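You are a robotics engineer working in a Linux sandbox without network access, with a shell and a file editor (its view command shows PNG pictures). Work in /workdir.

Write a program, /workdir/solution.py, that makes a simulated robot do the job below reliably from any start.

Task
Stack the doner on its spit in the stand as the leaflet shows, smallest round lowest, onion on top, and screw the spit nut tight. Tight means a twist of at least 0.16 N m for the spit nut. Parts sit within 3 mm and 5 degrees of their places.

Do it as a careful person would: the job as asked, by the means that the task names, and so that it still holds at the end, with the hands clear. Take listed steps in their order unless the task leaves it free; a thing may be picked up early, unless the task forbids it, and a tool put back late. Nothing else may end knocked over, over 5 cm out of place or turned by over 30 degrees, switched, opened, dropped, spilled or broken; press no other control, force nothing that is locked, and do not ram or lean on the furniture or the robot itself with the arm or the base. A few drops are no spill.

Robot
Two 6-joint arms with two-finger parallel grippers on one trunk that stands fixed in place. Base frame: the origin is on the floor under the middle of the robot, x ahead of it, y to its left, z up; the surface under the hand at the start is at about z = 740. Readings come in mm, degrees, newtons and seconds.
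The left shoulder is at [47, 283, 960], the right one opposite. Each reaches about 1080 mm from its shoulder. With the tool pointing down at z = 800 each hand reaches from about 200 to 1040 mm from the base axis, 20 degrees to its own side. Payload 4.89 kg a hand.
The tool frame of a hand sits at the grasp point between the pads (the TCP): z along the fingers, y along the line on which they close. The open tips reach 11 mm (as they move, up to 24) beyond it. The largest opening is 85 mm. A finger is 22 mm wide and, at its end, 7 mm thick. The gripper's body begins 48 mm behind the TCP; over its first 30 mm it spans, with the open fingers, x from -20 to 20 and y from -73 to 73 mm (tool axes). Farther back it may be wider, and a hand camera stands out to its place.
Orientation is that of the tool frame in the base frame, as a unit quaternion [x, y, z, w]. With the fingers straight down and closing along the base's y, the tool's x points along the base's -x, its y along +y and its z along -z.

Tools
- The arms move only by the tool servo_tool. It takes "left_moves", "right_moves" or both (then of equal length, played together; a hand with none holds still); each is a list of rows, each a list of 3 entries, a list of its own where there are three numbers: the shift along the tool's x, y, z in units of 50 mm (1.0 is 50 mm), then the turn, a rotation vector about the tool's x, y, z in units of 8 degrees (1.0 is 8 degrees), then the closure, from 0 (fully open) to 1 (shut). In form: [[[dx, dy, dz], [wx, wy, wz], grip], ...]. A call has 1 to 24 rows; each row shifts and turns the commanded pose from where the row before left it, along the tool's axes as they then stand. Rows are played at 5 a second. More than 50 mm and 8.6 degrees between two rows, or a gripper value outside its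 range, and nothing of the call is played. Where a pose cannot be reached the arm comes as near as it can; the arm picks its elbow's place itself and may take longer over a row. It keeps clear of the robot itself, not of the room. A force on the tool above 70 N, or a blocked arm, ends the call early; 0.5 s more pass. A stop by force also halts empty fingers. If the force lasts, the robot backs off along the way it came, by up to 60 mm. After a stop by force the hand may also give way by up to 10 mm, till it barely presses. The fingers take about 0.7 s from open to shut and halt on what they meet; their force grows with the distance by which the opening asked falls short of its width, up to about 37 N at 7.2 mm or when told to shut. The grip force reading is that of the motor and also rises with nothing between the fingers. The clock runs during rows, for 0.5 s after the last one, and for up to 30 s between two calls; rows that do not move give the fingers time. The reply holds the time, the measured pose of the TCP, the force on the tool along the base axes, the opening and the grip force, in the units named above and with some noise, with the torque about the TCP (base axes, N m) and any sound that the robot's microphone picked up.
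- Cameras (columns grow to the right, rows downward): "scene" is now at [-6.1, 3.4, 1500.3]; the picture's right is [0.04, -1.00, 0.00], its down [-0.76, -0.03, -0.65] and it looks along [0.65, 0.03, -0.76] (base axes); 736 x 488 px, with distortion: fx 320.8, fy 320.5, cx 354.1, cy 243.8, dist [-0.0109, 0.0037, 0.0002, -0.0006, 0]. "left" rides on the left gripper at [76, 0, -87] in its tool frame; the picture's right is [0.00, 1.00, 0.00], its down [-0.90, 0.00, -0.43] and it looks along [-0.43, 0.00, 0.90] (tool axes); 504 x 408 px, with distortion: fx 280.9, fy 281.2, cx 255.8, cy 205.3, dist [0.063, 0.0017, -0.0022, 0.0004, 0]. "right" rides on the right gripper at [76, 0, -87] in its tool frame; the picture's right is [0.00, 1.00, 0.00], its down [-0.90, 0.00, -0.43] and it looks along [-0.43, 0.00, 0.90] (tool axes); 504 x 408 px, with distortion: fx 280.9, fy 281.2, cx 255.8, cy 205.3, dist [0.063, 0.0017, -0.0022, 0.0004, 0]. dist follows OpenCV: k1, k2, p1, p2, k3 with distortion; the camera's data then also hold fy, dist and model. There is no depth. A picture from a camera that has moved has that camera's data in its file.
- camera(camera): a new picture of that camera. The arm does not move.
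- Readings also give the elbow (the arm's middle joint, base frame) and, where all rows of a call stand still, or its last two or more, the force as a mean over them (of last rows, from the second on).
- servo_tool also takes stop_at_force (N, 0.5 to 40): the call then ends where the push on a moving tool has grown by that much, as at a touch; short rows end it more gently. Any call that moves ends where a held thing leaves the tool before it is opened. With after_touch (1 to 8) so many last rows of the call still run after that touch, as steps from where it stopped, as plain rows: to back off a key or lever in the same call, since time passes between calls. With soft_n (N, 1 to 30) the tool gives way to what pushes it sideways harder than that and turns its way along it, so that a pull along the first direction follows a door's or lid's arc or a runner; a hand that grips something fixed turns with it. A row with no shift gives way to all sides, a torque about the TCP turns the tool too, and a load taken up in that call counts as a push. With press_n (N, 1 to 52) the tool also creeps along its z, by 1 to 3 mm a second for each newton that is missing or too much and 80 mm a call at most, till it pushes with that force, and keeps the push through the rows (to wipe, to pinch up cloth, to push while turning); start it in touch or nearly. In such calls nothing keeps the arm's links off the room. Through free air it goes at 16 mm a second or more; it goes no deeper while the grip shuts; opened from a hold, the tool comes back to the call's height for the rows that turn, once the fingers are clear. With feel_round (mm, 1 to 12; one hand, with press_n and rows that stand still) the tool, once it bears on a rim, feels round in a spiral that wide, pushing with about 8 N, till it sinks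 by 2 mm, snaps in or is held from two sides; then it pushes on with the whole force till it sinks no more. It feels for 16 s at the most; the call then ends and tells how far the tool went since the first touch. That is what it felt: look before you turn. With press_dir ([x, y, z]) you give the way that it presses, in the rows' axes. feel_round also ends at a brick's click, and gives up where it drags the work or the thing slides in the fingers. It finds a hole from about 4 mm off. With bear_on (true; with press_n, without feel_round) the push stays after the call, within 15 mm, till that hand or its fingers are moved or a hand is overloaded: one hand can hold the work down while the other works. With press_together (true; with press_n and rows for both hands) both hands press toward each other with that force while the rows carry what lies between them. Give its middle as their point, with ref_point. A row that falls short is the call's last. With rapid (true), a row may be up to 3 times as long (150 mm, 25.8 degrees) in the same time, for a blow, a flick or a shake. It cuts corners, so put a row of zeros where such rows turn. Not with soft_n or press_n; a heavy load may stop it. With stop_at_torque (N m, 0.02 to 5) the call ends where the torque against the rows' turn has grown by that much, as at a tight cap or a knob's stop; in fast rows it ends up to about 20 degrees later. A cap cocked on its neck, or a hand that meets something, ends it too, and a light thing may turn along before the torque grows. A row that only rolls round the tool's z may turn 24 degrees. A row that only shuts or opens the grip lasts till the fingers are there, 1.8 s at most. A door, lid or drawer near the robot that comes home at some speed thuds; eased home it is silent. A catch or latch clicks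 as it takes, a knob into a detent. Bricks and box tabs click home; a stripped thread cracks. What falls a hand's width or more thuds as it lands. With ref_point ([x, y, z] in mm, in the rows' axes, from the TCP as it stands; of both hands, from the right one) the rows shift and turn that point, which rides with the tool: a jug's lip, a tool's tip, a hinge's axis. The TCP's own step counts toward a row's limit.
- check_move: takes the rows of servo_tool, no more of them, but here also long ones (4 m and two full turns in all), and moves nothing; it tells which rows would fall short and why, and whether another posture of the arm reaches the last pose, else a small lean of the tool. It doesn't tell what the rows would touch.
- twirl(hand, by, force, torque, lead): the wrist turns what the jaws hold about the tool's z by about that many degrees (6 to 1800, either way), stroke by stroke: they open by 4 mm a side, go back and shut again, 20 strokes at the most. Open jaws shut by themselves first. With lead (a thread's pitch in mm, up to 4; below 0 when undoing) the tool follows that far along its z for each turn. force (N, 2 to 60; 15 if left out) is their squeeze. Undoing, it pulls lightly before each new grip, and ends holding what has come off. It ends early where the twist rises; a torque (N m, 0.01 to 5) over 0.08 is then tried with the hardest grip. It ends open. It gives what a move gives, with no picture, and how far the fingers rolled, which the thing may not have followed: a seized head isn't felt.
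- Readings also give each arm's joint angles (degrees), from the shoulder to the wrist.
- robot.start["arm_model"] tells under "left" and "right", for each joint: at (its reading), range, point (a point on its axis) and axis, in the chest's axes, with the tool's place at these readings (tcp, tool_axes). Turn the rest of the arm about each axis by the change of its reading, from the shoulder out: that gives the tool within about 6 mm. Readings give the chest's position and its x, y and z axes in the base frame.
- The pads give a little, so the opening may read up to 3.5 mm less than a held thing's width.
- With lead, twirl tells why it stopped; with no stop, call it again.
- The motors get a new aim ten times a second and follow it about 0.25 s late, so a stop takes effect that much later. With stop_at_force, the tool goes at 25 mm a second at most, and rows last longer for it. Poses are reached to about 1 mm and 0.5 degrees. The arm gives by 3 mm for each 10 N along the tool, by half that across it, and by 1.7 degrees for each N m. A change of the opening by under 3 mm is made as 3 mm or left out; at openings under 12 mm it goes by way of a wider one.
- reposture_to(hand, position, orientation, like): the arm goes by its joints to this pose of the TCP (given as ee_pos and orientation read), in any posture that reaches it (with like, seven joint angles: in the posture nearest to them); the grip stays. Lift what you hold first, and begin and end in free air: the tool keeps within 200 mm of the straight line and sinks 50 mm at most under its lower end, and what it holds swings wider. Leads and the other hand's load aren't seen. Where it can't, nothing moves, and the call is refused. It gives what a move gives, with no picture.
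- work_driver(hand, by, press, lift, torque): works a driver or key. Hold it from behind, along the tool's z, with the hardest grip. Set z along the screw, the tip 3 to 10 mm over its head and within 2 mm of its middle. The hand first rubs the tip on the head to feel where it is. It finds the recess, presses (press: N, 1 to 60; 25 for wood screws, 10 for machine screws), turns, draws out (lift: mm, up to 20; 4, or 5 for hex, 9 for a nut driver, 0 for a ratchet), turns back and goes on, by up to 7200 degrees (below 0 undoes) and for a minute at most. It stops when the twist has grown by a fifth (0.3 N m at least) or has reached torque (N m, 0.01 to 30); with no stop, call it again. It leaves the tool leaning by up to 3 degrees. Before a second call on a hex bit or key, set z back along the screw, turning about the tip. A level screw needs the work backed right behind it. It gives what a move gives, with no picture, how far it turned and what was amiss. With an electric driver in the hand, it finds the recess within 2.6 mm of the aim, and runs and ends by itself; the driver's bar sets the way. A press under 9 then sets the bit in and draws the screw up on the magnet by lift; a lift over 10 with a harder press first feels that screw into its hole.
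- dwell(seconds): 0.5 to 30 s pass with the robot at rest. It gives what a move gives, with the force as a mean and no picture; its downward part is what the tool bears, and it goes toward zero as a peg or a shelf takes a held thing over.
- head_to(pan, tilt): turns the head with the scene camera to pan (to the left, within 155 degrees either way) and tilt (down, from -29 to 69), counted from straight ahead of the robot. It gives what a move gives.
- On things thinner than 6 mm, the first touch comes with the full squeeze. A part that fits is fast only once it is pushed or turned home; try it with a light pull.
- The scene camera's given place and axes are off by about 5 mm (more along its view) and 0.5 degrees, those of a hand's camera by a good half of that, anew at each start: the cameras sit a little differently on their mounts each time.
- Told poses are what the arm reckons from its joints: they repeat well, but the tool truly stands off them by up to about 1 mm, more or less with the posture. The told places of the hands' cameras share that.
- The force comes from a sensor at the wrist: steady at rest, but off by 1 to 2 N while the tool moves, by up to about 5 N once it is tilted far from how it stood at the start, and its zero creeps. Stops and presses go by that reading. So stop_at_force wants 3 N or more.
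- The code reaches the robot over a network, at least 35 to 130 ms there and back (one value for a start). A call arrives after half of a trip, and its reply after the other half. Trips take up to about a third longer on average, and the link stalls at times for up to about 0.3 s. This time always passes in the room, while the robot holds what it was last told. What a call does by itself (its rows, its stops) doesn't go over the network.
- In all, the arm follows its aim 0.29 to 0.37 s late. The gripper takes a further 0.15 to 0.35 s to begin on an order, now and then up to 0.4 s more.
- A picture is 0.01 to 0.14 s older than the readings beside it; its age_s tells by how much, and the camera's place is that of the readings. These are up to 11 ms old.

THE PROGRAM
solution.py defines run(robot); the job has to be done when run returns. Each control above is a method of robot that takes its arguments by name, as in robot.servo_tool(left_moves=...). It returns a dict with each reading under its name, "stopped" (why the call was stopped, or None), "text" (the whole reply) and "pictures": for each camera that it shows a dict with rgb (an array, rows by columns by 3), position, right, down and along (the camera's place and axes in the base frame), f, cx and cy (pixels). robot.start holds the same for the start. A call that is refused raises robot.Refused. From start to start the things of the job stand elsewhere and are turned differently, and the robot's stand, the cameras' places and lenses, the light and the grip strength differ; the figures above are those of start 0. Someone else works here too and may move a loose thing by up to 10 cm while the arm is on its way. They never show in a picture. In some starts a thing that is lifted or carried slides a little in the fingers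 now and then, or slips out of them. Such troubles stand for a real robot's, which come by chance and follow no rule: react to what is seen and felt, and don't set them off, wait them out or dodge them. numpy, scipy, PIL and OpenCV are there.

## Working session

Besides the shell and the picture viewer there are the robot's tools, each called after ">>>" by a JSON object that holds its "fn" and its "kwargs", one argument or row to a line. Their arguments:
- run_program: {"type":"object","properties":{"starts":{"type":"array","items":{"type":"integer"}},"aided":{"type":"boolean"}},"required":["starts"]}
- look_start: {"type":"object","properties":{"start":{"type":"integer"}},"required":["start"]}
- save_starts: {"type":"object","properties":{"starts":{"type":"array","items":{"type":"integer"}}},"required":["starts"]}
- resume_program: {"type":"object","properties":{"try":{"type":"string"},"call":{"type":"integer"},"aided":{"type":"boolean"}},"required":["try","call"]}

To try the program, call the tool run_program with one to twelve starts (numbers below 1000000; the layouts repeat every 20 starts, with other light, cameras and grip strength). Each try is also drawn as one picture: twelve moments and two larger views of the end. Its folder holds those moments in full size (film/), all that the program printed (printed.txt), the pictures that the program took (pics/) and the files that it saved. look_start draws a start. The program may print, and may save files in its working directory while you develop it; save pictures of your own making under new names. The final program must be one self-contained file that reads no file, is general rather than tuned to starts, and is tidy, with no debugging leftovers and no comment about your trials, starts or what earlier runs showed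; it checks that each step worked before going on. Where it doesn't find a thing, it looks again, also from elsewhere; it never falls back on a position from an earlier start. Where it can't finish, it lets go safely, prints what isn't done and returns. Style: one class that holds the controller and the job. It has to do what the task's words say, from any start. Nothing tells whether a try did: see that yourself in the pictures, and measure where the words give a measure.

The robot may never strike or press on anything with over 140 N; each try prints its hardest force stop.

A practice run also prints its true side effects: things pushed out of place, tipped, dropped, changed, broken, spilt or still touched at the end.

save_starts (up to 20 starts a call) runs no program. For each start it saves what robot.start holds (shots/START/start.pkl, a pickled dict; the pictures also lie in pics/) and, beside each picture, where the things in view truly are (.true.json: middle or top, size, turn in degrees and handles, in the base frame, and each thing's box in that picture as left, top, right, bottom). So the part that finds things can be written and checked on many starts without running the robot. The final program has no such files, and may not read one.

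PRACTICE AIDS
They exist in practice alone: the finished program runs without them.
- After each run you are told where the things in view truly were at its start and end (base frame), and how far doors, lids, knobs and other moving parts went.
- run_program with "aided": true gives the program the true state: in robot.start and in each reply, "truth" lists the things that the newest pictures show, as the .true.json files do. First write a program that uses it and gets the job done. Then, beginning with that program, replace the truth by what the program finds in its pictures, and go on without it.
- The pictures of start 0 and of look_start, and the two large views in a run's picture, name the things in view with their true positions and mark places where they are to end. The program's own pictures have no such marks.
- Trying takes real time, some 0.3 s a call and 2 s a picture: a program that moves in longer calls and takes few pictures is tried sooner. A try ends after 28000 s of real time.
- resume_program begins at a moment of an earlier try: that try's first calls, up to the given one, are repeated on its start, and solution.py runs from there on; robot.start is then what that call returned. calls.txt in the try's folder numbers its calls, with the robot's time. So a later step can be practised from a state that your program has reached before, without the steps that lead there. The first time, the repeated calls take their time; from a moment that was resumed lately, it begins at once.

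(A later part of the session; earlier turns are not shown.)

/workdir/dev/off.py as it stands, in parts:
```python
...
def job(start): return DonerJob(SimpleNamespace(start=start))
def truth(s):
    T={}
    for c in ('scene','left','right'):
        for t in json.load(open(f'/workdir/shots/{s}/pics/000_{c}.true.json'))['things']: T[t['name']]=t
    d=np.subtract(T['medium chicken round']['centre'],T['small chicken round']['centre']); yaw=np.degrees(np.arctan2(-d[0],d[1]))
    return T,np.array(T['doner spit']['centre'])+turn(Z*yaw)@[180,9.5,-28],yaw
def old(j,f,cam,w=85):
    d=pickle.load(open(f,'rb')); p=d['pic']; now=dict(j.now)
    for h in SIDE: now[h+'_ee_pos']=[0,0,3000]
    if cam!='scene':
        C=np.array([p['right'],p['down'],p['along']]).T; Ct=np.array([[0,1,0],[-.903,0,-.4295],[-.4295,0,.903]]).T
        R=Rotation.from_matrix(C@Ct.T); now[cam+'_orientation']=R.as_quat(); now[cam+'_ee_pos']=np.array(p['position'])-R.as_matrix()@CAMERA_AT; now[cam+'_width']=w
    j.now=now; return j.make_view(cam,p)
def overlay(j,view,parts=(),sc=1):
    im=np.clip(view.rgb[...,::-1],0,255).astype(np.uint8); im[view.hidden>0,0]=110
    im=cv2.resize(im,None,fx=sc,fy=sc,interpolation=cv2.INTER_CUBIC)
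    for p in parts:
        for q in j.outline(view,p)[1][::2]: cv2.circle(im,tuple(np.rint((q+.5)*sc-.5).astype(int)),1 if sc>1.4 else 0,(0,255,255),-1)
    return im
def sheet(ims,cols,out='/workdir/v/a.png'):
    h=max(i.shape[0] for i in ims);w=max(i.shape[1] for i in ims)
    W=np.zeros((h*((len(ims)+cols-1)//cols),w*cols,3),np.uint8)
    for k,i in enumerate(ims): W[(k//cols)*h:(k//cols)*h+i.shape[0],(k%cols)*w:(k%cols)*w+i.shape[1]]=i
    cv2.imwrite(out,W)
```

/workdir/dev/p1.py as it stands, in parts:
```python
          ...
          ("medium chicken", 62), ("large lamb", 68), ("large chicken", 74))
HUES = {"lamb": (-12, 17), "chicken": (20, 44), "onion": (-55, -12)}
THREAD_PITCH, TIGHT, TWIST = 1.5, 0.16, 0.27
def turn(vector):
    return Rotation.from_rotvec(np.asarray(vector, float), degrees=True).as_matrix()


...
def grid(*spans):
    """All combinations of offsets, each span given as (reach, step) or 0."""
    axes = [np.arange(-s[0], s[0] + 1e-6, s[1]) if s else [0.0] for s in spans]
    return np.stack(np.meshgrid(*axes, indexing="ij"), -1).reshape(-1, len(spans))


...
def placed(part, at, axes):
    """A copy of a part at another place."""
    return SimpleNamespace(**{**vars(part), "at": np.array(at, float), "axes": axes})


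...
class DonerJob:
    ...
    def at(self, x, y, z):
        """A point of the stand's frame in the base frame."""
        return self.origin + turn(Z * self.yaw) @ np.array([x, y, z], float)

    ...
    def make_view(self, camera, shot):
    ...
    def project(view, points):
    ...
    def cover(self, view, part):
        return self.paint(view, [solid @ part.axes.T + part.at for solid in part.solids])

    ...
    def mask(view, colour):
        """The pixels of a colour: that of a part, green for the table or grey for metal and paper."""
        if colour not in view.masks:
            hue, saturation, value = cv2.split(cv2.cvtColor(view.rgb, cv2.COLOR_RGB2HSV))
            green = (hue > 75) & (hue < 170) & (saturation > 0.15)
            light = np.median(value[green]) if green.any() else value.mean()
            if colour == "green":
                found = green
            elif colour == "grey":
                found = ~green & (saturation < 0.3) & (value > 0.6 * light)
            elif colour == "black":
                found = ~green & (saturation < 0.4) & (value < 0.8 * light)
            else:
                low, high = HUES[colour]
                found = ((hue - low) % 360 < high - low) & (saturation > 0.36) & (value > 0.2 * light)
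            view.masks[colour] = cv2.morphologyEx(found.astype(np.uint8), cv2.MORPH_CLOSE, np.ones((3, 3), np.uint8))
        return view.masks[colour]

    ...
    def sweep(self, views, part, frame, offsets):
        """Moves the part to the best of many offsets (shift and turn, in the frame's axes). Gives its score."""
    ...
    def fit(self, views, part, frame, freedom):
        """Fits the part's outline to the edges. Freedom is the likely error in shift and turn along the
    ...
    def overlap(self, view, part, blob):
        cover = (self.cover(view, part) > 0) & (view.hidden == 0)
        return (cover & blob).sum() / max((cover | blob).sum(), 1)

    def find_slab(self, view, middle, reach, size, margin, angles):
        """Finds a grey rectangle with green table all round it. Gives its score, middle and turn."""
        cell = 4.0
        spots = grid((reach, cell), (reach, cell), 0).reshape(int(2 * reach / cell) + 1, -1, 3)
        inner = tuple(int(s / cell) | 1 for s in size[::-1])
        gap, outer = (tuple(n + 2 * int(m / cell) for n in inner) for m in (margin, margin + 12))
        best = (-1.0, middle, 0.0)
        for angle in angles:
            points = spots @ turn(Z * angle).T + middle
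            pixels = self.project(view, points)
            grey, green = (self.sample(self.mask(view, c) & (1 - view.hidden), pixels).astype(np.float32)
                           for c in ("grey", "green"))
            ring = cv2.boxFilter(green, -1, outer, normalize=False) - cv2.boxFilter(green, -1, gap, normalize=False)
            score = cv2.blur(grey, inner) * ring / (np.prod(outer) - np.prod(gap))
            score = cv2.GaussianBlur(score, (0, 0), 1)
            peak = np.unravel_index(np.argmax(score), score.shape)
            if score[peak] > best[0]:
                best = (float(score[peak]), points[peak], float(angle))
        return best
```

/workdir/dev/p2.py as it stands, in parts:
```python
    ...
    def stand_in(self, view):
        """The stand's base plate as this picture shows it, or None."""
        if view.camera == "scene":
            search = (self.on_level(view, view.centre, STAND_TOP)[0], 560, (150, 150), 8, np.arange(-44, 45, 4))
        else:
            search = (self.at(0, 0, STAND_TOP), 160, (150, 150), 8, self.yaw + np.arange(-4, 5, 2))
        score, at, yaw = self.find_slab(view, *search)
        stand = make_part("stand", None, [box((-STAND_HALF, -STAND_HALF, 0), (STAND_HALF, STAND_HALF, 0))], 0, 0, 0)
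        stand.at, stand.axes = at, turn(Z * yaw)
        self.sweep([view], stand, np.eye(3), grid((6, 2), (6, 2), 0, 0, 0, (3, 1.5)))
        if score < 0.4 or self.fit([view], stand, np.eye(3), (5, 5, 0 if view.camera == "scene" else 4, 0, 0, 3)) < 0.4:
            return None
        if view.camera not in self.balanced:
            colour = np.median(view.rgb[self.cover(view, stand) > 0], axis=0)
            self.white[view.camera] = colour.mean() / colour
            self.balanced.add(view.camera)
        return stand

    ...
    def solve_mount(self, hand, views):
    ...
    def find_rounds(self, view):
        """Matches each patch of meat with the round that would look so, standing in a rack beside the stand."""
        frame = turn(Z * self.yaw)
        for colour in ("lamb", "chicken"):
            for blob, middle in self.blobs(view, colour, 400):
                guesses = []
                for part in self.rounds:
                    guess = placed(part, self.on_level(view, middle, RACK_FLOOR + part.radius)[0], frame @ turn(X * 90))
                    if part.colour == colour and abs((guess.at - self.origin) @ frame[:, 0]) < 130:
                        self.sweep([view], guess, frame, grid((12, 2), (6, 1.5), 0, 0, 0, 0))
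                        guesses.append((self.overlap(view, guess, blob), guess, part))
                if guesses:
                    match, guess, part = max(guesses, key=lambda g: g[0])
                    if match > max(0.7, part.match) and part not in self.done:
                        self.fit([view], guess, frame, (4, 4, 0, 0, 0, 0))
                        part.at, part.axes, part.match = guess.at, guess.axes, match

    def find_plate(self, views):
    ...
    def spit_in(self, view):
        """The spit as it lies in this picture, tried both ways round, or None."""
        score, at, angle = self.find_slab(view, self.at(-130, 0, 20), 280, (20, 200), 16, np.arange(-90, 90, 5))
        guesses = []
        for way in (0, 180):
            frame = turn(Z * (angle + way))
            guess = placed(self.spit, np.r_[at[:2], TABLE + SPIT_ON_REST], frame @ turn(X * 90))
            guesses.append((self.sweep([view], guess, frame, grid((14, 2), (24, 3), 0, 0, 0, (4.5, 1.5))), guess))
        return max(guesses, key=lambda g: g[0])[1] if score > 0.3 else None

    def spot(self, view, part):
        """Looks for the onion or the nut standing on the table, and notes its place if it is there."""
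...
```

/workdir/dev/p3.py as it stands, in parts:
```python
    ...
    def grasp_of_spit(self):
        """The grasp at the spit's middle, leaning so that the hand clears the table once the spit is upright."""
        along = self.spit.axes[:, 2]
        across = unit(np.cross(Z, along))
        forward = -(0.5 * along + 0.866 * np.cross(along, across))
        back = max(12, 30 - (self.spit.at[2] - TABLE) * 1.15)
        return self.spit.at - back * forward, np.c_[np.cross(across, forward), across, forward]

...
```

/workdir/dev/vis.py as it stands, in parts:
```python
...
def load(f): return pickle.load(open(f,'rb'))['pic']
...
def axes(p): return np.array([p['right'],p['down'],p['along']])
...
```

```bash
cd /workdir/dev; cat > t2.py <<'E'
from off import *
ims=[]
for s in (0,9,14,15,17):
    st=pickle.load(open(f'../shots/{s}/start.pkl','rb')); j=job(st); T,o,yaw=truth(s)
    v=j.make_view('scene',st['pictures']['scene']); sd=j.stand_in(v); v=j.make_view('scene',st['pictures']['scene'])
    for n,c,h in(('cored onion half','onion',20),('spit nut','black',20),('doner spit','grey',60)):
        u=np.rint(j.project(v,np.array(T[n]['centre'],float))).astype(int)
        crop=v.rgb[u[1]-20:u[1]+20,u[0]-h:u[0]+h]; m=j.mask(v,c)[u[1]-20:u[1]+20,u[0]-h:u[0]+h]
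        if c=='onion': print(cv2.cvtColor(crop[18:27:2,14:27:4].copy(),cv2.COLOR_RGB2HSV).reshape(-1,3).T.round(1))
        ims.append(np.hstack([crop[...,::-1].clip(0,255).astype(np.uint8),np.dstack([m*255]*3)]))
rows=[cv2.resize(np.hstack(ims[i:i+3]),None,fx=3,fy=3,interpolation=0) for i in range(0,len(ims),3)]
st=pickle.load(open('../shots/3/start.pkl','rb')); j=job(st); R='../runs/004_start3/'
b=[]
for h in('left','right'):
    j.origin=np.array([680,10,740.]); j.stand_in(old(j,R+h+'_cal0.pkl',h)); v=old(j,R+h+'_rack0.pkl',h)
    b+=[overlay(j,v),np.dstack([j.mask(v,'lamb')*255,j.mask(v,'chicken')*255,j.mask(v,'grey')*120])]
b=cv2.resize(np.hstack(b),(1200,243),interpolation=cv2.INTER_AREA)
cv2.imwrite('../v/a.png',np.vstack(rows+[b]))
E
python3 t2.py
```

```text
[[331.1 308.8 316.2 307.4 331.  321.4 304.6 313.3 330.5 326.8 318.1 324.2 332.6 328.2 325.2 327.1 338.1 329.8 328.4 328.6]
 [  0.5   0.2   0.2   0.2   0.5   0.3   0.1   0.2   0.5   0.4   0.2   0.3   0.5   0.5   0.4   0.4   0.3   0.5   0.5   0.5]
 [110.6 189.5  61.6 184.2 100.  162.6 164.1 200.9  86.9 119.2 171.2 165.2  73.2 106.4 134.8 139.5  61.2  88.  106.2 116.3]]
[[329.6 293.1 320.5 292.6 330.1 318.1 290.7 308.6 329.9 328.6 321.9 325.2 334.  328.3 327.1 326.1 339.9 328.5 328.8 327.3]
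 [  0.4   0.2   0.2   0.2   0.5   0.3   0.2   0.2   0.5   0.5   0.3   0.4   0.5   0.5   0.4   0.4   0.4   0.5   0.5   0.5]
 [ 97.9 169.6  57.8 165.6  98.3 138.5 174.6 169.6  83.3 103.2 135.2 134.5  65.1  90.6 111.7 120.7  50.7  79.   92.5  96.7]]
[[330.  312.5 317.8 121.6 328.5 314.1 321.1   4.2 329.9 324.8 326.  342.1 331.3 329.1 329.3 359.7 337.8 331.  331.8 125.6]
 [  0.2   0.2   0.1   0.1   0.4   0.2   0.2   0.1   0.4   0.3   0.3   0.1   0.4   0.4   0.4   0.1   0.3   0.5   0.5   0.1]
 [136.   95.6 166.7  90.8 132.7 168.  176.6  82.  121.4 164.2 151.3  83.9  99.8 124.4 128.1  79.9  69.1  93.   91.6  80.3]]
[[134.3 331.4 310.1 342.9 109.3 330.8 311.3 302.2 113.7 331.6 325.7 319.7 144.1 333.1 328.2 326.8 147.6 352.2 331.8 328. ]
 [  0.1   0.5   0.2   0.3   0.1   0.5   0.2   0.2   0.1   0.5   0.4   0.3   0.1   0.5   0.5   0.4   0.2   0.2   0.5   0.5]
 [ 88.1  97.8 118.6  47.7  73.9  94.  159.5 137.5  71.8  82.9 128.  146.9  82.3  66.7  97.2 118.1  98.   51.8  67.4  94.3]]
[[330.  325.9 325.7 354.1 332.8 329.9 329.  119.4  42.4 335.3 337.1 142.7 139.7 138.  139.  142.6 138.6 140.6 141.7 144.5]
 [  0.5   0.4   0.4   0.1   0.4   0.5   0.5   0.1   0.1   0.4   0.3   0.2   0.2   0.1   0.1   0.2   0.2   0.2   0.2   0.2]
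 [ 95.2 128.2 131.  102.4  74.6  94.9 102.7  95.6  71.6  64.5  77.7 101.8  98.7  87.5  96.8 107.2 101.7 102.5 105.5 113.1]]
```

View /workdir/v/a.png

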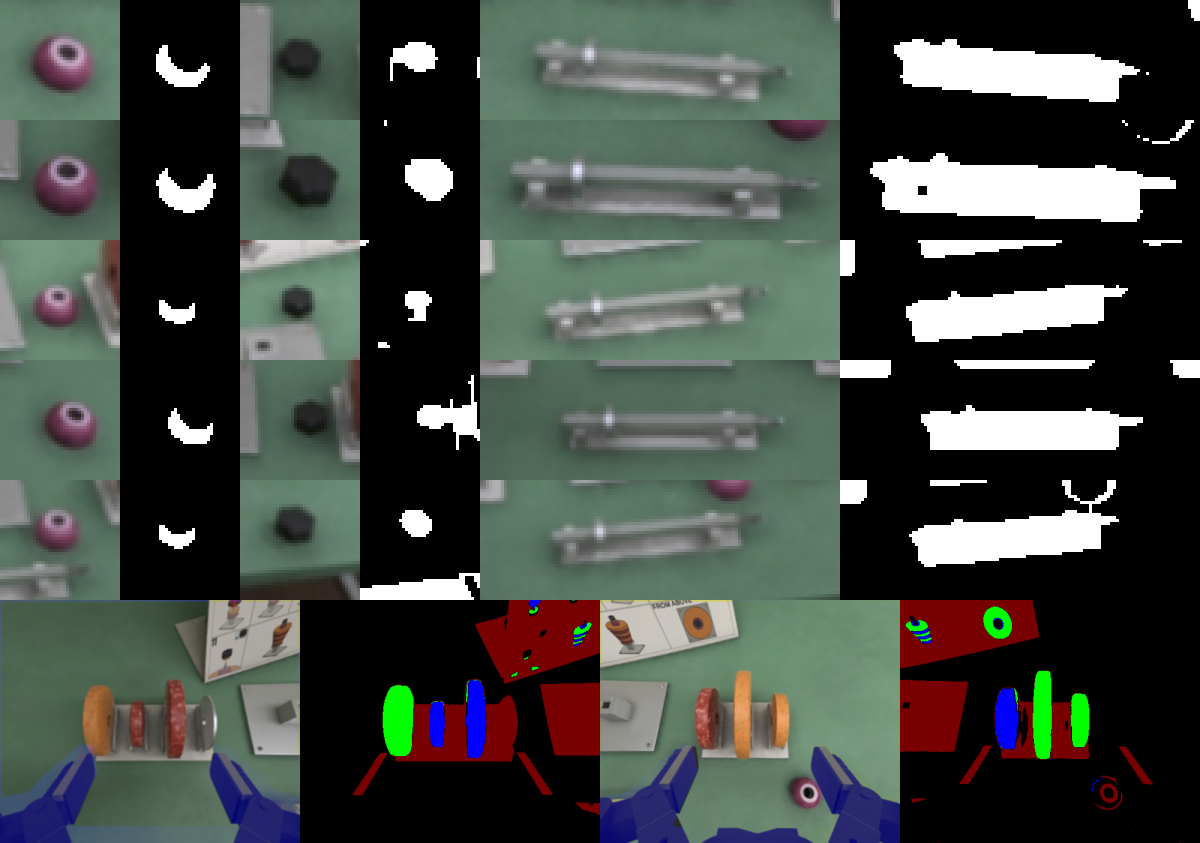

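```bash
cd /workdir/dev; python3 - <<'E'
s=open('p1.py').read()
s=s.replace('''HUES = {"lamb": (-12, 17), "chicken": (20, 44), "onion": (-55, -12)}''','''HUES = {"lamb": (-12, 17, 0.36), "chicken": (20, 44, 0.36), "onion": (-80, -12, 0.13)}  # from, to, least saturation''')
s=s.replace('''                low, high = HUES[colour]
                found = ((hue - low) % 360 < high - low) & (saturation > 0.36)''','''                low, high, least = HUES[colour]
                found = ((hue - low) % 360 < high - low) & (saturation > least)''')
s=s.replace('''found = ~green & (saturation < 0.4) & (value < 0.8 * light)''','''found = (saturation < 0.4) & (value < np.where(green, 0.5, 0.6) * light)''')
s=s.replace('''score = cv2.blur(grey, inner) * ring / (np.prod(outer) - np.prod(gap))''','''score = cv2.blur(grey, inner) * (ring / (np.prod(outer) - np.prod(gap))) ** 2''')
open('p1.py','w').write(s)
s=open('p2.py').read()
s=s.replace("self.at(-130, 0, 20), 280, (20, 200), 16,","self.at(-130, 0, 20), 280, (24, 190), 20,")
s=s.replace("if score < 0.4 or self.fit([view], stand","if score < 0.2 or self.fit([view], stand")
s=s.replace('''                if guesses:
''','''                if guesses:
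                    print([(g[2].name, round(g[0],2), g[1].at.round()) for g in guesses])
''')
s=s.replace('''        guesses = []
        for way''','''        guesses = []
        print(round(score,2),end=' ')
        for way''')
open('p2.py','w').write(s)
E
python3 t1.py 2>&1 | sed 's/array//g;s/np.float64//g'
```

```text
0.99 0 [-1.5   2.03] spit (([-12.17,  -0.58]), ([-0.04,  1.  ])) onion (([ 2.47, -5.19]), (0.79)) nut (([-4.63,  1.85]), (0.83)) 0.3
0.98 1 [-10.33  -0.76] spit (([-8.38,  0.46]), ([-0.02,  1.  ])) onion (([-2.41,  0.93]), (0.7)) nut (([-0.82,  1.02]), (0.72)) 0.3
0.96 2 [1.74 5.3 ] spit (([-12.55,   3.79]), ([ 0.01, -1.  ])) onion (([-4.5 , -2.66]), (0.76)) nut (([-7.81,  1.15]), (0.8)) 0.3
0.97 3 [-4.22  9.53] spit (([-12.02,  -1.1 ]), ([-0.02,  1.  ])) onion (([-0.61,  0.51]), (0.79)) nut (([-4.23, -0.19]), (0.81)) 0.3
0.97 4 [-7.46  2.18] spit (([-7.76,  0.76]), ([ 0.05, -1.  ])) onion (([-2.47, -0.81]), (0.78)) nut (([-2.77,  0.94]), (0.82)) 0.3
0.95 5 [-7.98  4.22] spit (([-8.05, -0.34]), ([ 0.05, -1.  ])) onion (([ 4.32, -0.31]), (0.74)) nut (([-2.8 ,  2.92]), (0.53)) 0.3
0.98 6 [ 0.19 -0.41] spit (([0.4 , 1.97]), ([ 0.03, -1.  ])) onion (([-0.76, -0.24]), (0.76)) nut (([-4.37,  3.52]), (0.78)) 0.3
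0.93 7 [ 0.54 -5.78] spit (([4.16, 1.92]), ([ 0.01, -1.  ])) onion (([0.74, 1.08]), (0.87)) nut (([-5.46,  3.24]), (0.78)) 0.3
0.96 8 [ 9.36 -3.29] spit (([-14.12,   5.98]), ([0.01, 1.  ])) onion (([3.77, 0.19]), (0.74)) nut (([-9.05, -0.36]), (0.83)) 0.3
0.95 9 [ 3.51 -3.69] spit (([-14.39,   4.63]), ([ 0.01, -1.  ])) onion (([-3.63,  0.35]), (0.8)) nut (([-6.8 , -1.21]), (0.83)) 0.3
0.99 10 [-1.24  0.28] spit (([ 5.51, -2.73]), ([ 0.02, -1.  ])) onion (([ 2.28, -4.13]), (0.63)) nut False 0.3
0.98 11 [11.24  6.32] spit (([-12.29,  -3.27]), ([ 0.02, -1.  ])) onion (([-0.74, -1.37]), (0.79)) nut (([ 2.97, -3.6 ]), (0.66)) 0.3
0.96 12 [-5.78  3.  ] spit (([-10.35, -10.11]), ([ 0.02, -1.  ])) onion (([-0.42, -0.86]), (0.82)) nut (([-2.22,  0.73]), (0.87)) 0.3
0.97 13 [-10.2    6.42] spit (([-8.02, -3.55]), ([-0.01, -1.  ])) onion (([ 5.43, -3.81]), (0.82)) nut (([-0.41,  7.39]), (0.73)) 0.3
0.98 14 [-3.7   4.47] spit (([-6.61, 16.88]), ([ 0.02, -1.  ])) onion (([0.86, 2.09]), (0.72)) nut (([-8.74,  1.93]), (0.61)) 0.3
0.98 15 [  0.94 -10.67] spit (([-9.49,  5.84]), ([ 0.03, -1.  ])) onion (([-6.02, -2.  ]), (0.72)) nut (([-5.1 , -4.54]), (0.8)) 0.3
0.98 16 [-19.1   -9.61] spit (([-7.6 ,  5.41]), ([ 0.07, -1.  ])) onion (([3.81, 3.06]), (0.81)) nut (([-2.77,  6.52]), (0.81)) 0.3
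0.92 17 [19.58  3.22] spit (([ 0.08, -0.91]), ([-0.03, -1.  ])) onion (([-0.4 ,  0.29]), (0.71)) nut (([-3.95, -1.89]), (0.69)) 0.3
0.96 18 [ -6.93 -10.89] spit (([0.13, 2.27]), ([-0.02, -1.  ])) onion (([-1.41,  1.95]), (0.75)) nut (([-5.48,  1.02]), (0.79)) 0.3
0.98 19 [4.64 3.49] spit (([-7.8 , -5.46]), ([ 0.1 , -0.99])) onion (([ 7.59, -1.85]), (0.85)) nut (([-3.29, -2.44]), (0.84)) 0.3
[True, True, True, True, True]
[677.68   7.44  -0.16] [ 1.   -3.4  -1.35 -0.25 -0.06  0.4 ] 0.11899638175964355
[True, True, True, True, True]
[678.14   7.38   0.22] [-1.9   1.08 -3.85  0.02  0.27 -0.29] 0.08860111236572266
[('small lamb round', (0.63), ([652., 245., 789.])), ('medium lamb round', (0.79), ([647., 249., 801.])), ('large lamb round', (0.77), ([649., 253., 813.]))]
[('small lamb round', (0.82), ([648., 315., 789.])), ('medium lamb round', (0.55), ([634., 310., 801.])), ('large lamb round', (0.36), ([644., 318., 813.]))]
[('small chicken round', (0.76), ([641., 384., 795.])), ('medium chicken round', (0.85), ([649., 379., 807.])), ('large chicken round', (0.56), ([648., 383., 819.]))]
[('small lamb round', (0.77), ([ 656., -185.,  789.])), ('medium lamb round', (0.68), ([ 646., -184.,  801.])), ('large lamb round', (0.46), ([ 645., -183.,  813.]))]
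[('small chicken round', (0.54), ([ 647., -249.,  795.])), ('medium chicken round', (0.78), ([ 653., -253.,  807.])), ('large chicken round', (0.92), ([ 648., -255.,  819.]))]
[('small chicken round', (0.85), ([ 650., -316.,  795.])), ('medium chicken round', (0.54), ([ 657., -321.,  807.])), ('large chicken round', (0.37), ([ 653., -321.,  819.]))]
0.10777854919433594
plate [646.8  190.56 795.  ] 0.71
small lamb round [645.44 314.69 789.  ] 0.82
small chicken round [ 647.64 -315.94  795.  ] 0.85
medium lamb round [645.8  249.56 801.  ] 0.79
medium chicken round [646.75 375.57 807.  ] 0.85
large lamb round [0. 0. 0.] 0.0
large chicken round [ 649.21 -255.86  819.  ] 0.92
```

```bash
cd /workdir/dev; python3 - <<'E'
s=open('p1.py').read()
s=s.replace('''        cover = (self.cover(view, part) > 0) & (view.hidden == 0)
''','''        cover = (cv2.erode(self.cover(view, part), np.ones((3, 3), np.uint8)) > 0) & (view.hidden == 0)
''')
open('p1.py','w').write(s)
s=open('p2.py').read()
s=s.replace('''                        guesses.append((self.overlap(view, guess, blob), guess, part))
''','''                        self.fit([view], guess, frame, (4, 4, 0, 0, 0, 0))
                        guesses.append((self.overlap(view, guess, blob), guess, part))
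''').replace('''                        self.fit([view], guess, frame, (4, 4, 0, 0, 0, 0))
                        part.at, part.axes, part.match''','''                        part.at, part.axes, part.match''').replace("        print(round(score,2),end=' ')\n","")
open('p2.py','w').write(s)
E
python3 t1.py 2>&1 | sed 's/array//g;s/np.float64//g;s/spit.*onion/onion/'
cat > t3.py <<'E'
from off import *
st=pickle.load(open('../shots/3/start.pkl','rb')); j=job(st); j.origin=np.array([680,10,740.]); R='../runs/004_start3/'
for h in('left','right'):
    vs=[old(j,R+h+'_%s.pkl'%n,h) for n in('cal0','cal1','cal2','cal4','flip')]
    j.solve_mount(h,[(v,j.stand_in(v)) for v in vs])
j.origin=np.array([677.9,7.4,740])
ims=[]
for f,h in(('003_start3/spit','left'),('004_start3/right_cal0','right'),('004_start3/left_cal0','left')):
    v=old(j,'../runs/%s.pkl'%f,h); sp=j.spit_in(v)
    if sp: print(sp.at,sp.axes[:,2],j.fit([v],sp,sp.axes,(3,1,3,0,2,0)),sp.at,sp.axes[:,2]); ims.append(overlay(j,v,[sp])); keep=(v,sp) if len(ims)==1 else keep
v2=old(j,'../runs/005_start3/spit_pre.pkl','left',40); v,sp=keep
print(j.fit([v,v2],sp,sp.axes,(3,3,3,1,2,0)),sp.at,sp.axes[:,2]); ims=ims[:2]+[overlay(j,v2,[sp])]
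j.spit.at,j.spit.axes=sp.at,sp.axes; print(j.grasp_of_spit())
for n,p,w in(('onion_pre',j.onion,72),('nut_pre',j.nut,56)):
    v=old(j,'../runs/007_start3/%s.pkl'%n,'right',w); print(j.spot(v,p),p.match,p.at,j.fit([v],p,np.eye(3),(2,2,0,0,0,10 if p is j.nut else 0)),p.at); ims.append(overlay(j,v,[p]))
p=j.plate;p.at=np.array([646.8,190.6,795]);p.axes=turn(X*90)
v=old(j,'../runs/006_start3/plate_pre.pkl','left',13); print(j.sweep([v],p,np.eye(3),grid((4, 2), (3, 0.75), 0, 0, 0, 0)),j.fit([v],p,np.eye(3),(2,2,0,1,0,0)),p.at); ims.append(overlay(j,v,[p]))
sheet(ims,3)
E
python3 t3.py
```

```text
0 [-1.5   2.03] onion (([ 2.47, -5.19]), (0.88)) nut (([-4.63,  1.85]), (0.73)) 0.3
1 [-10.33  -0.76] onion (([-2.41,  0.93]), (0.8)) nut (([-0.82,  1.02]), (0.93)) 0.3
2 [1.74 5.3 ] onion (([-4.5 , -2.66]), (0.89)) nut (([-7.81,  1.15]), (0.8)) 0.3
3 [-4.22  9.53] onion (([-0.61,  0.51]), (0.88)) nut (([-4.23, -0.19]), (0.76)) 0.3
4 [-7.46  2.18] onion (([-2.47, -0.81]), (0.85)) nut (([-2.77,  0.94]), (0.9)) 0.3
5 [-7.98  4.22] onion (([ 4.32, -0.31]), (0.87)) nut (([-2.8 ,  2.92]), (0.71)) 0.3
6 [ 0.19 -0.41] onion (([-0.76, -0.24]), (0.83)) nut (([-4.37,  3.52]), (0.74)) 0.3
7 [ 0.54 -5.78] onion (([0.74, 1.08]), (0.88)) nut (([-5.46,  3.24]), (0.82)) 0.3
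8 [ 9.36 -3.29] onion (([3.77, 0.19]), (0.84)) nut (([-9.05, -0.36]), (0.85)) 0.3
9 [ 3.51 -3.69] onion (([-3.63,  0.35]), (0.84)) nut (([-6.8 , -1.21]), (0.83)) 0.3
10 [-1.24  0.28] onion (([ 2.28, -4.13]), (0.82)) nut False 0.3
11 [11.24  6.32] onion (([-0.74, -1.37]), (0.81)) nut (([ 2.97, -3.6 ]), (0.81)) 0.3
12 [-5.78  3.  ] onion (([-0.42, -0.86]), (0.91)) nut (([-2.22,  0.73]), (0.86)) 0.3
13 [-10.2    6.42] onion (([ 5.43, -3.81]), (0.8)) nut (([-0.41,  7.39]), (0.86)) 0.3
14 [-3.7   4.47] onion (([0.86, 2.09]), (0.89)) nut (([-8.74,  1.93]), (0.81)) 0.3
15 [  0.94 -10.67] onion (([-6.02, -2.  ]), (0.83)) nut (([-5.1 , -4.54]), (0.67)) 0.3
16 [-19.1   -9.61] onion (([3.81, 3.06]), (0.89)) nut (([-2.77,  6.52]), (0.72)) 0.3
17 [19.58  3.22] onion (([-0.4 ,  0.29]), (0.84)) nut (([-3.95, -1.89]), (0.84)) 0.3
18 [ -6.93 -10.89] onion (([-1.41,  1.95]), (0.85)) nut (([-5.48,  1.02]), (0.79)) 0.3
19 [4.64 3.49] onion (([ 7.59, -1.85]), (0.85)) nut (([-3.29, -2.44]), (0.81)) 0.3
[True, True, True, True, True]
[677.68   7.44  -0.16] [ 1.   -3.4  -1.35 -0.25 -0.06  0.4 ] 0.12168693542480469
[True, True, True, True, True]
[678.14   7.38   0.22] [-1.9   1.08 -3.85  0.02  0.27 -0.29] 0.09097599983215332
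[('small lamb round', (0.56), ([653., 244., 789.])), ('medium lamb round', (0.79), ([646., 250., 801.])), ('large lamb round', (0.83), ([648., 254., 813.]))]
[('small lamb round', (0.89), ([645., 315., 789.])), ('medium lamb round', (0.59), ([634., 311., 801.])), ('large lamb round', (0.31), ([645., 322., 813.]))]
[('small chicken round', (0.72), ([637., 383., 795.])), ('medium chicken round', (0.89), ([647., 376., 807.])), ('large chicken round', (0.59), ([650., 382., 819.]))]
[('small lamb round', (0.77), ([ 656., -185.,  789.])), ('medium lamb round', (0.72), ([ 648., -184.,  801.])), ('large lamb round', (0.49), ([ 646., -184.,  813.]))]
[('small chicken round', (0.5), ([ 645., -252.,  795.])), ('medium chicken round', (0.7), ([ 650., -254.,  807.])), ('large chicken round', (0.92), ([ 649., -256.,  819.]))]
[('small chicken round', (0.88), ([ 648., -316.,  795.])), ('medium chicken round', (0.5), ([ 659., -323.,  807.])), ('large chicken round', (0.4), ([ 651., -318.,  819.]))]
0.23360085487365723
plate [646.1  191.68 795.  ] 0.73
small lamb round [645.44 314.69 789.  ] 0.89
small chicken round [ 647.64 -315.94  795.  ] 0.88
medium lamb round [0. 0. 0.] 0.0
medium chicken round [646.75 375.57 807.  ] 0.89
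large lamb round [648.1  253.68 813.  ] 0.83
large chicken round [ 649.21 -255.86  819.  ] 0.92
[493.9   5.4 768. ] [ 0. -1.  0.] 0.7064676616915423 [493.87   4.51 768.25] [-0.01 -1.    0.  ]
[608.27  28.74 768.  ] [ 0.01 -1.    0.  ] 0.3460490463215259 [609.14  27.88 772.22] [ 0. -1.  0.]
[608.97  -5.97 768.  ] [0.01 1.   0.  ] 0.3157894736842105 [607.24  -8.78 764.11] [-0.  1.  0.]
0.49049429657794674 [494.23   8.66 767.64] [-0.04 -1.    0.07]
(array([494.  ,   3.45, 778.44]), array([[ 0.04,  1.  ,  0.02],
       [ 0.9 , -0.04,  0.43],
       [ 0.43,  0.  , -0.9 ]]))
True 0.7828559393428812 [ 524.96 -369.55  753.  ] 0.7625 [ 525.14 -369.28  753.  ]
True 0.7860439858810752 [ 579.34 -132.88  753.7 ] 0.89 [ 578.6  -133.32  753.7 ]
0.948143310546875 0.8523489932885906 [641.5  190.13 795.  ]
```

View /workdir/v/a.png

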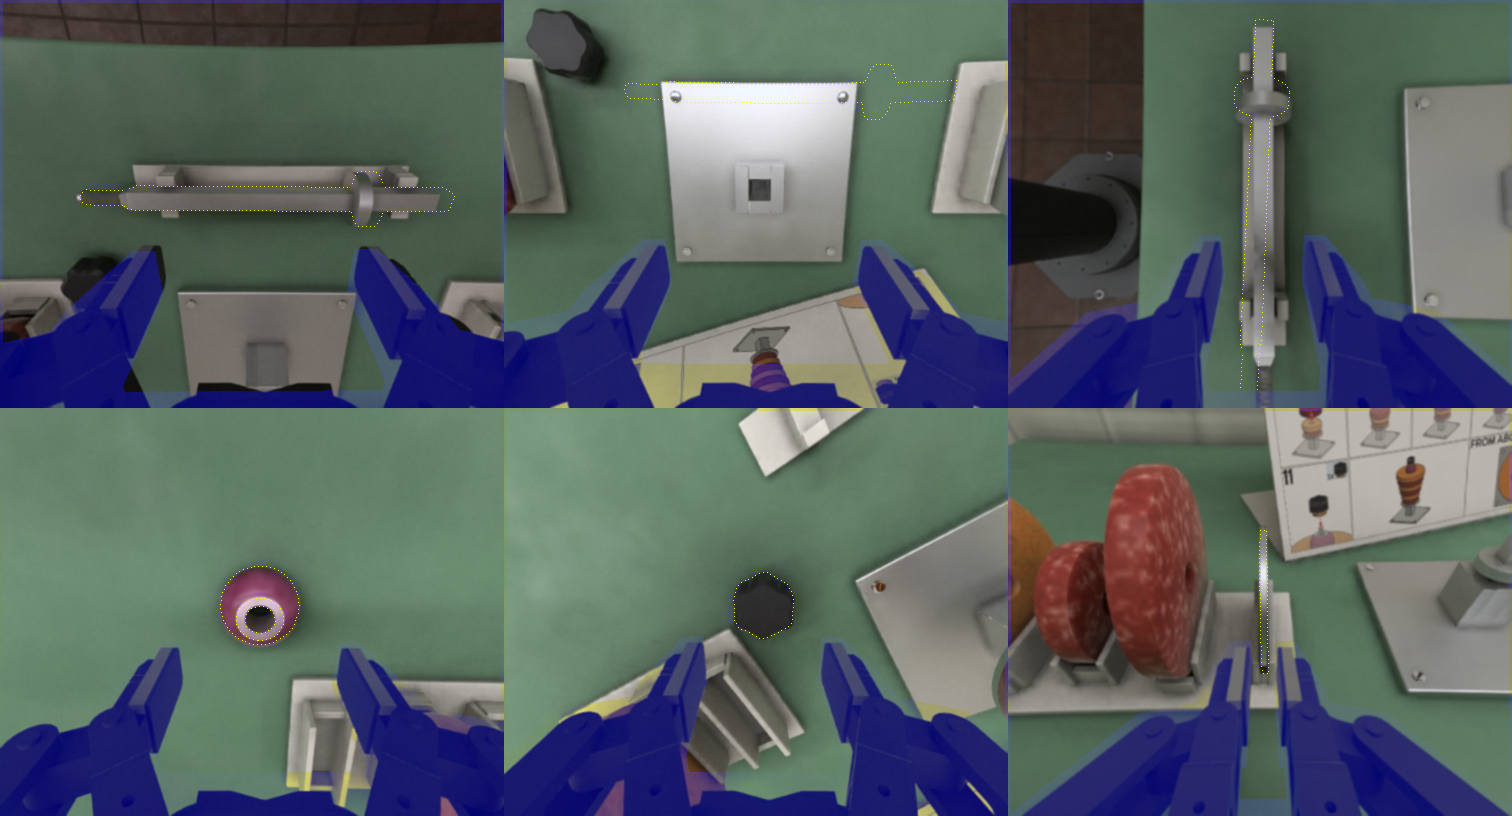

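```bash
cd /workdir/dev; grep -n "spit'" ../runs/003_start3/solution.py | head -5; cat > t3.py <<'E'
from off import *
st=pickle.load(open('../shots/3/start.pkl','rb')); j=job(st); j.origin=np.array([680,10,740.]); R='../runs/004_start3/'
for h in('left','right'):
    vs=[old(j,R+h+'_%s.pkl'%n,h) for n in('cal0','cal1','cal2','cal4','flip')]
    j.solve_mount(h,[(v,j.stand_in(v)) for v in vs])
j.origin=np.array([677.9,7.4,740])
ims=[]
T,o,yaw=truth(3); print(T['doner spit'])
v=old(j,'../runs/003_start3/spit.pkl','right'); sp=j.spit_in(v); print(sp.at,sp.axes[:,2],j.fit([v],sp,sp.axes,(3,1,3,0,2,0)),sp.at,sp.axes[:,2]); ims.append(overlay(j,v,[sp],2)[280:520,100:1000])
v2=old(j,'../runs/005_start3/spit_pre.pkl','left',40)
print(j.fit([v,v2],sp,sp.axes,(3,3,3,1,2,0)),sp.at,sp.axes[:,2]); ims.append(cv2.rotate(overlay(j,v2,[sp],2)[:,400:640],cv2.ROTATE_90_CLOCKWISE))
for h,ps in(('right',[2,5,1]),('left',[3,0,4])):
    v=old(j,R+h+'_rack0.pkl',h); P=[placed(j.rounds[k],T[j.rounds[k].name]['centre'],turn(X*90)) for k in ps]
    print([round(j.fit([v],p,np.eye(3),(4,4,0,0,0,0)),2) for p in P],[p.at-T[p.name]['centre'] for p in P])
    a=overlay(j,v,P,2)[230:560,270:720]; m=cv2.resize(np.dstack([j.mask(v,'lamb')*255,j.mask(v,'chicken')*255,0*v.hidden]),None,fx=2,fy=2,interpolation=0)[230:560,270:720]
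    ims.append(np.hstack([a,a//2+m//2]))
sheet(ims,2)
E
python3 t3.py
```

```text
64:    b.move('right',[498,-2,850],DOWN); b.shot('right','spit')
{'name': 'doner spit', 'centre': [498.0, -2.0, 768.0], 'size': [36.0, 36.0, 234.0], 'yaw': 90.0, 'tilt': 90, 'foot_top_z': [750.0, 786.0], 'box': [351, 63, 517, 99]}
[497.9  -3.6 768. ] [ 0. -1.  0.] 0.8209718670076727 [498.15  -1.99 767.4 ] [ 0. -1.  0.]
0.8618925831202046 [498.    -1.44 767.65] [-0.   -1.    0.01]
[np.float64(0.77), np.float64(0.52), np.float64(0.6)] [array([ 0.65, -1.33,  0.  ]), array([ 0.24, -0.86,  0.  ]), array([-1.37,  1.06,  0.  ])]
[np.float64(0.63), np.float64(0.75), np.float64(0.68)] [array([-0.25, -1.43,  0.  ]), array([-1.58, -0.31,  0.  ]), array([1.07, 0.69, 0.  ])]
```

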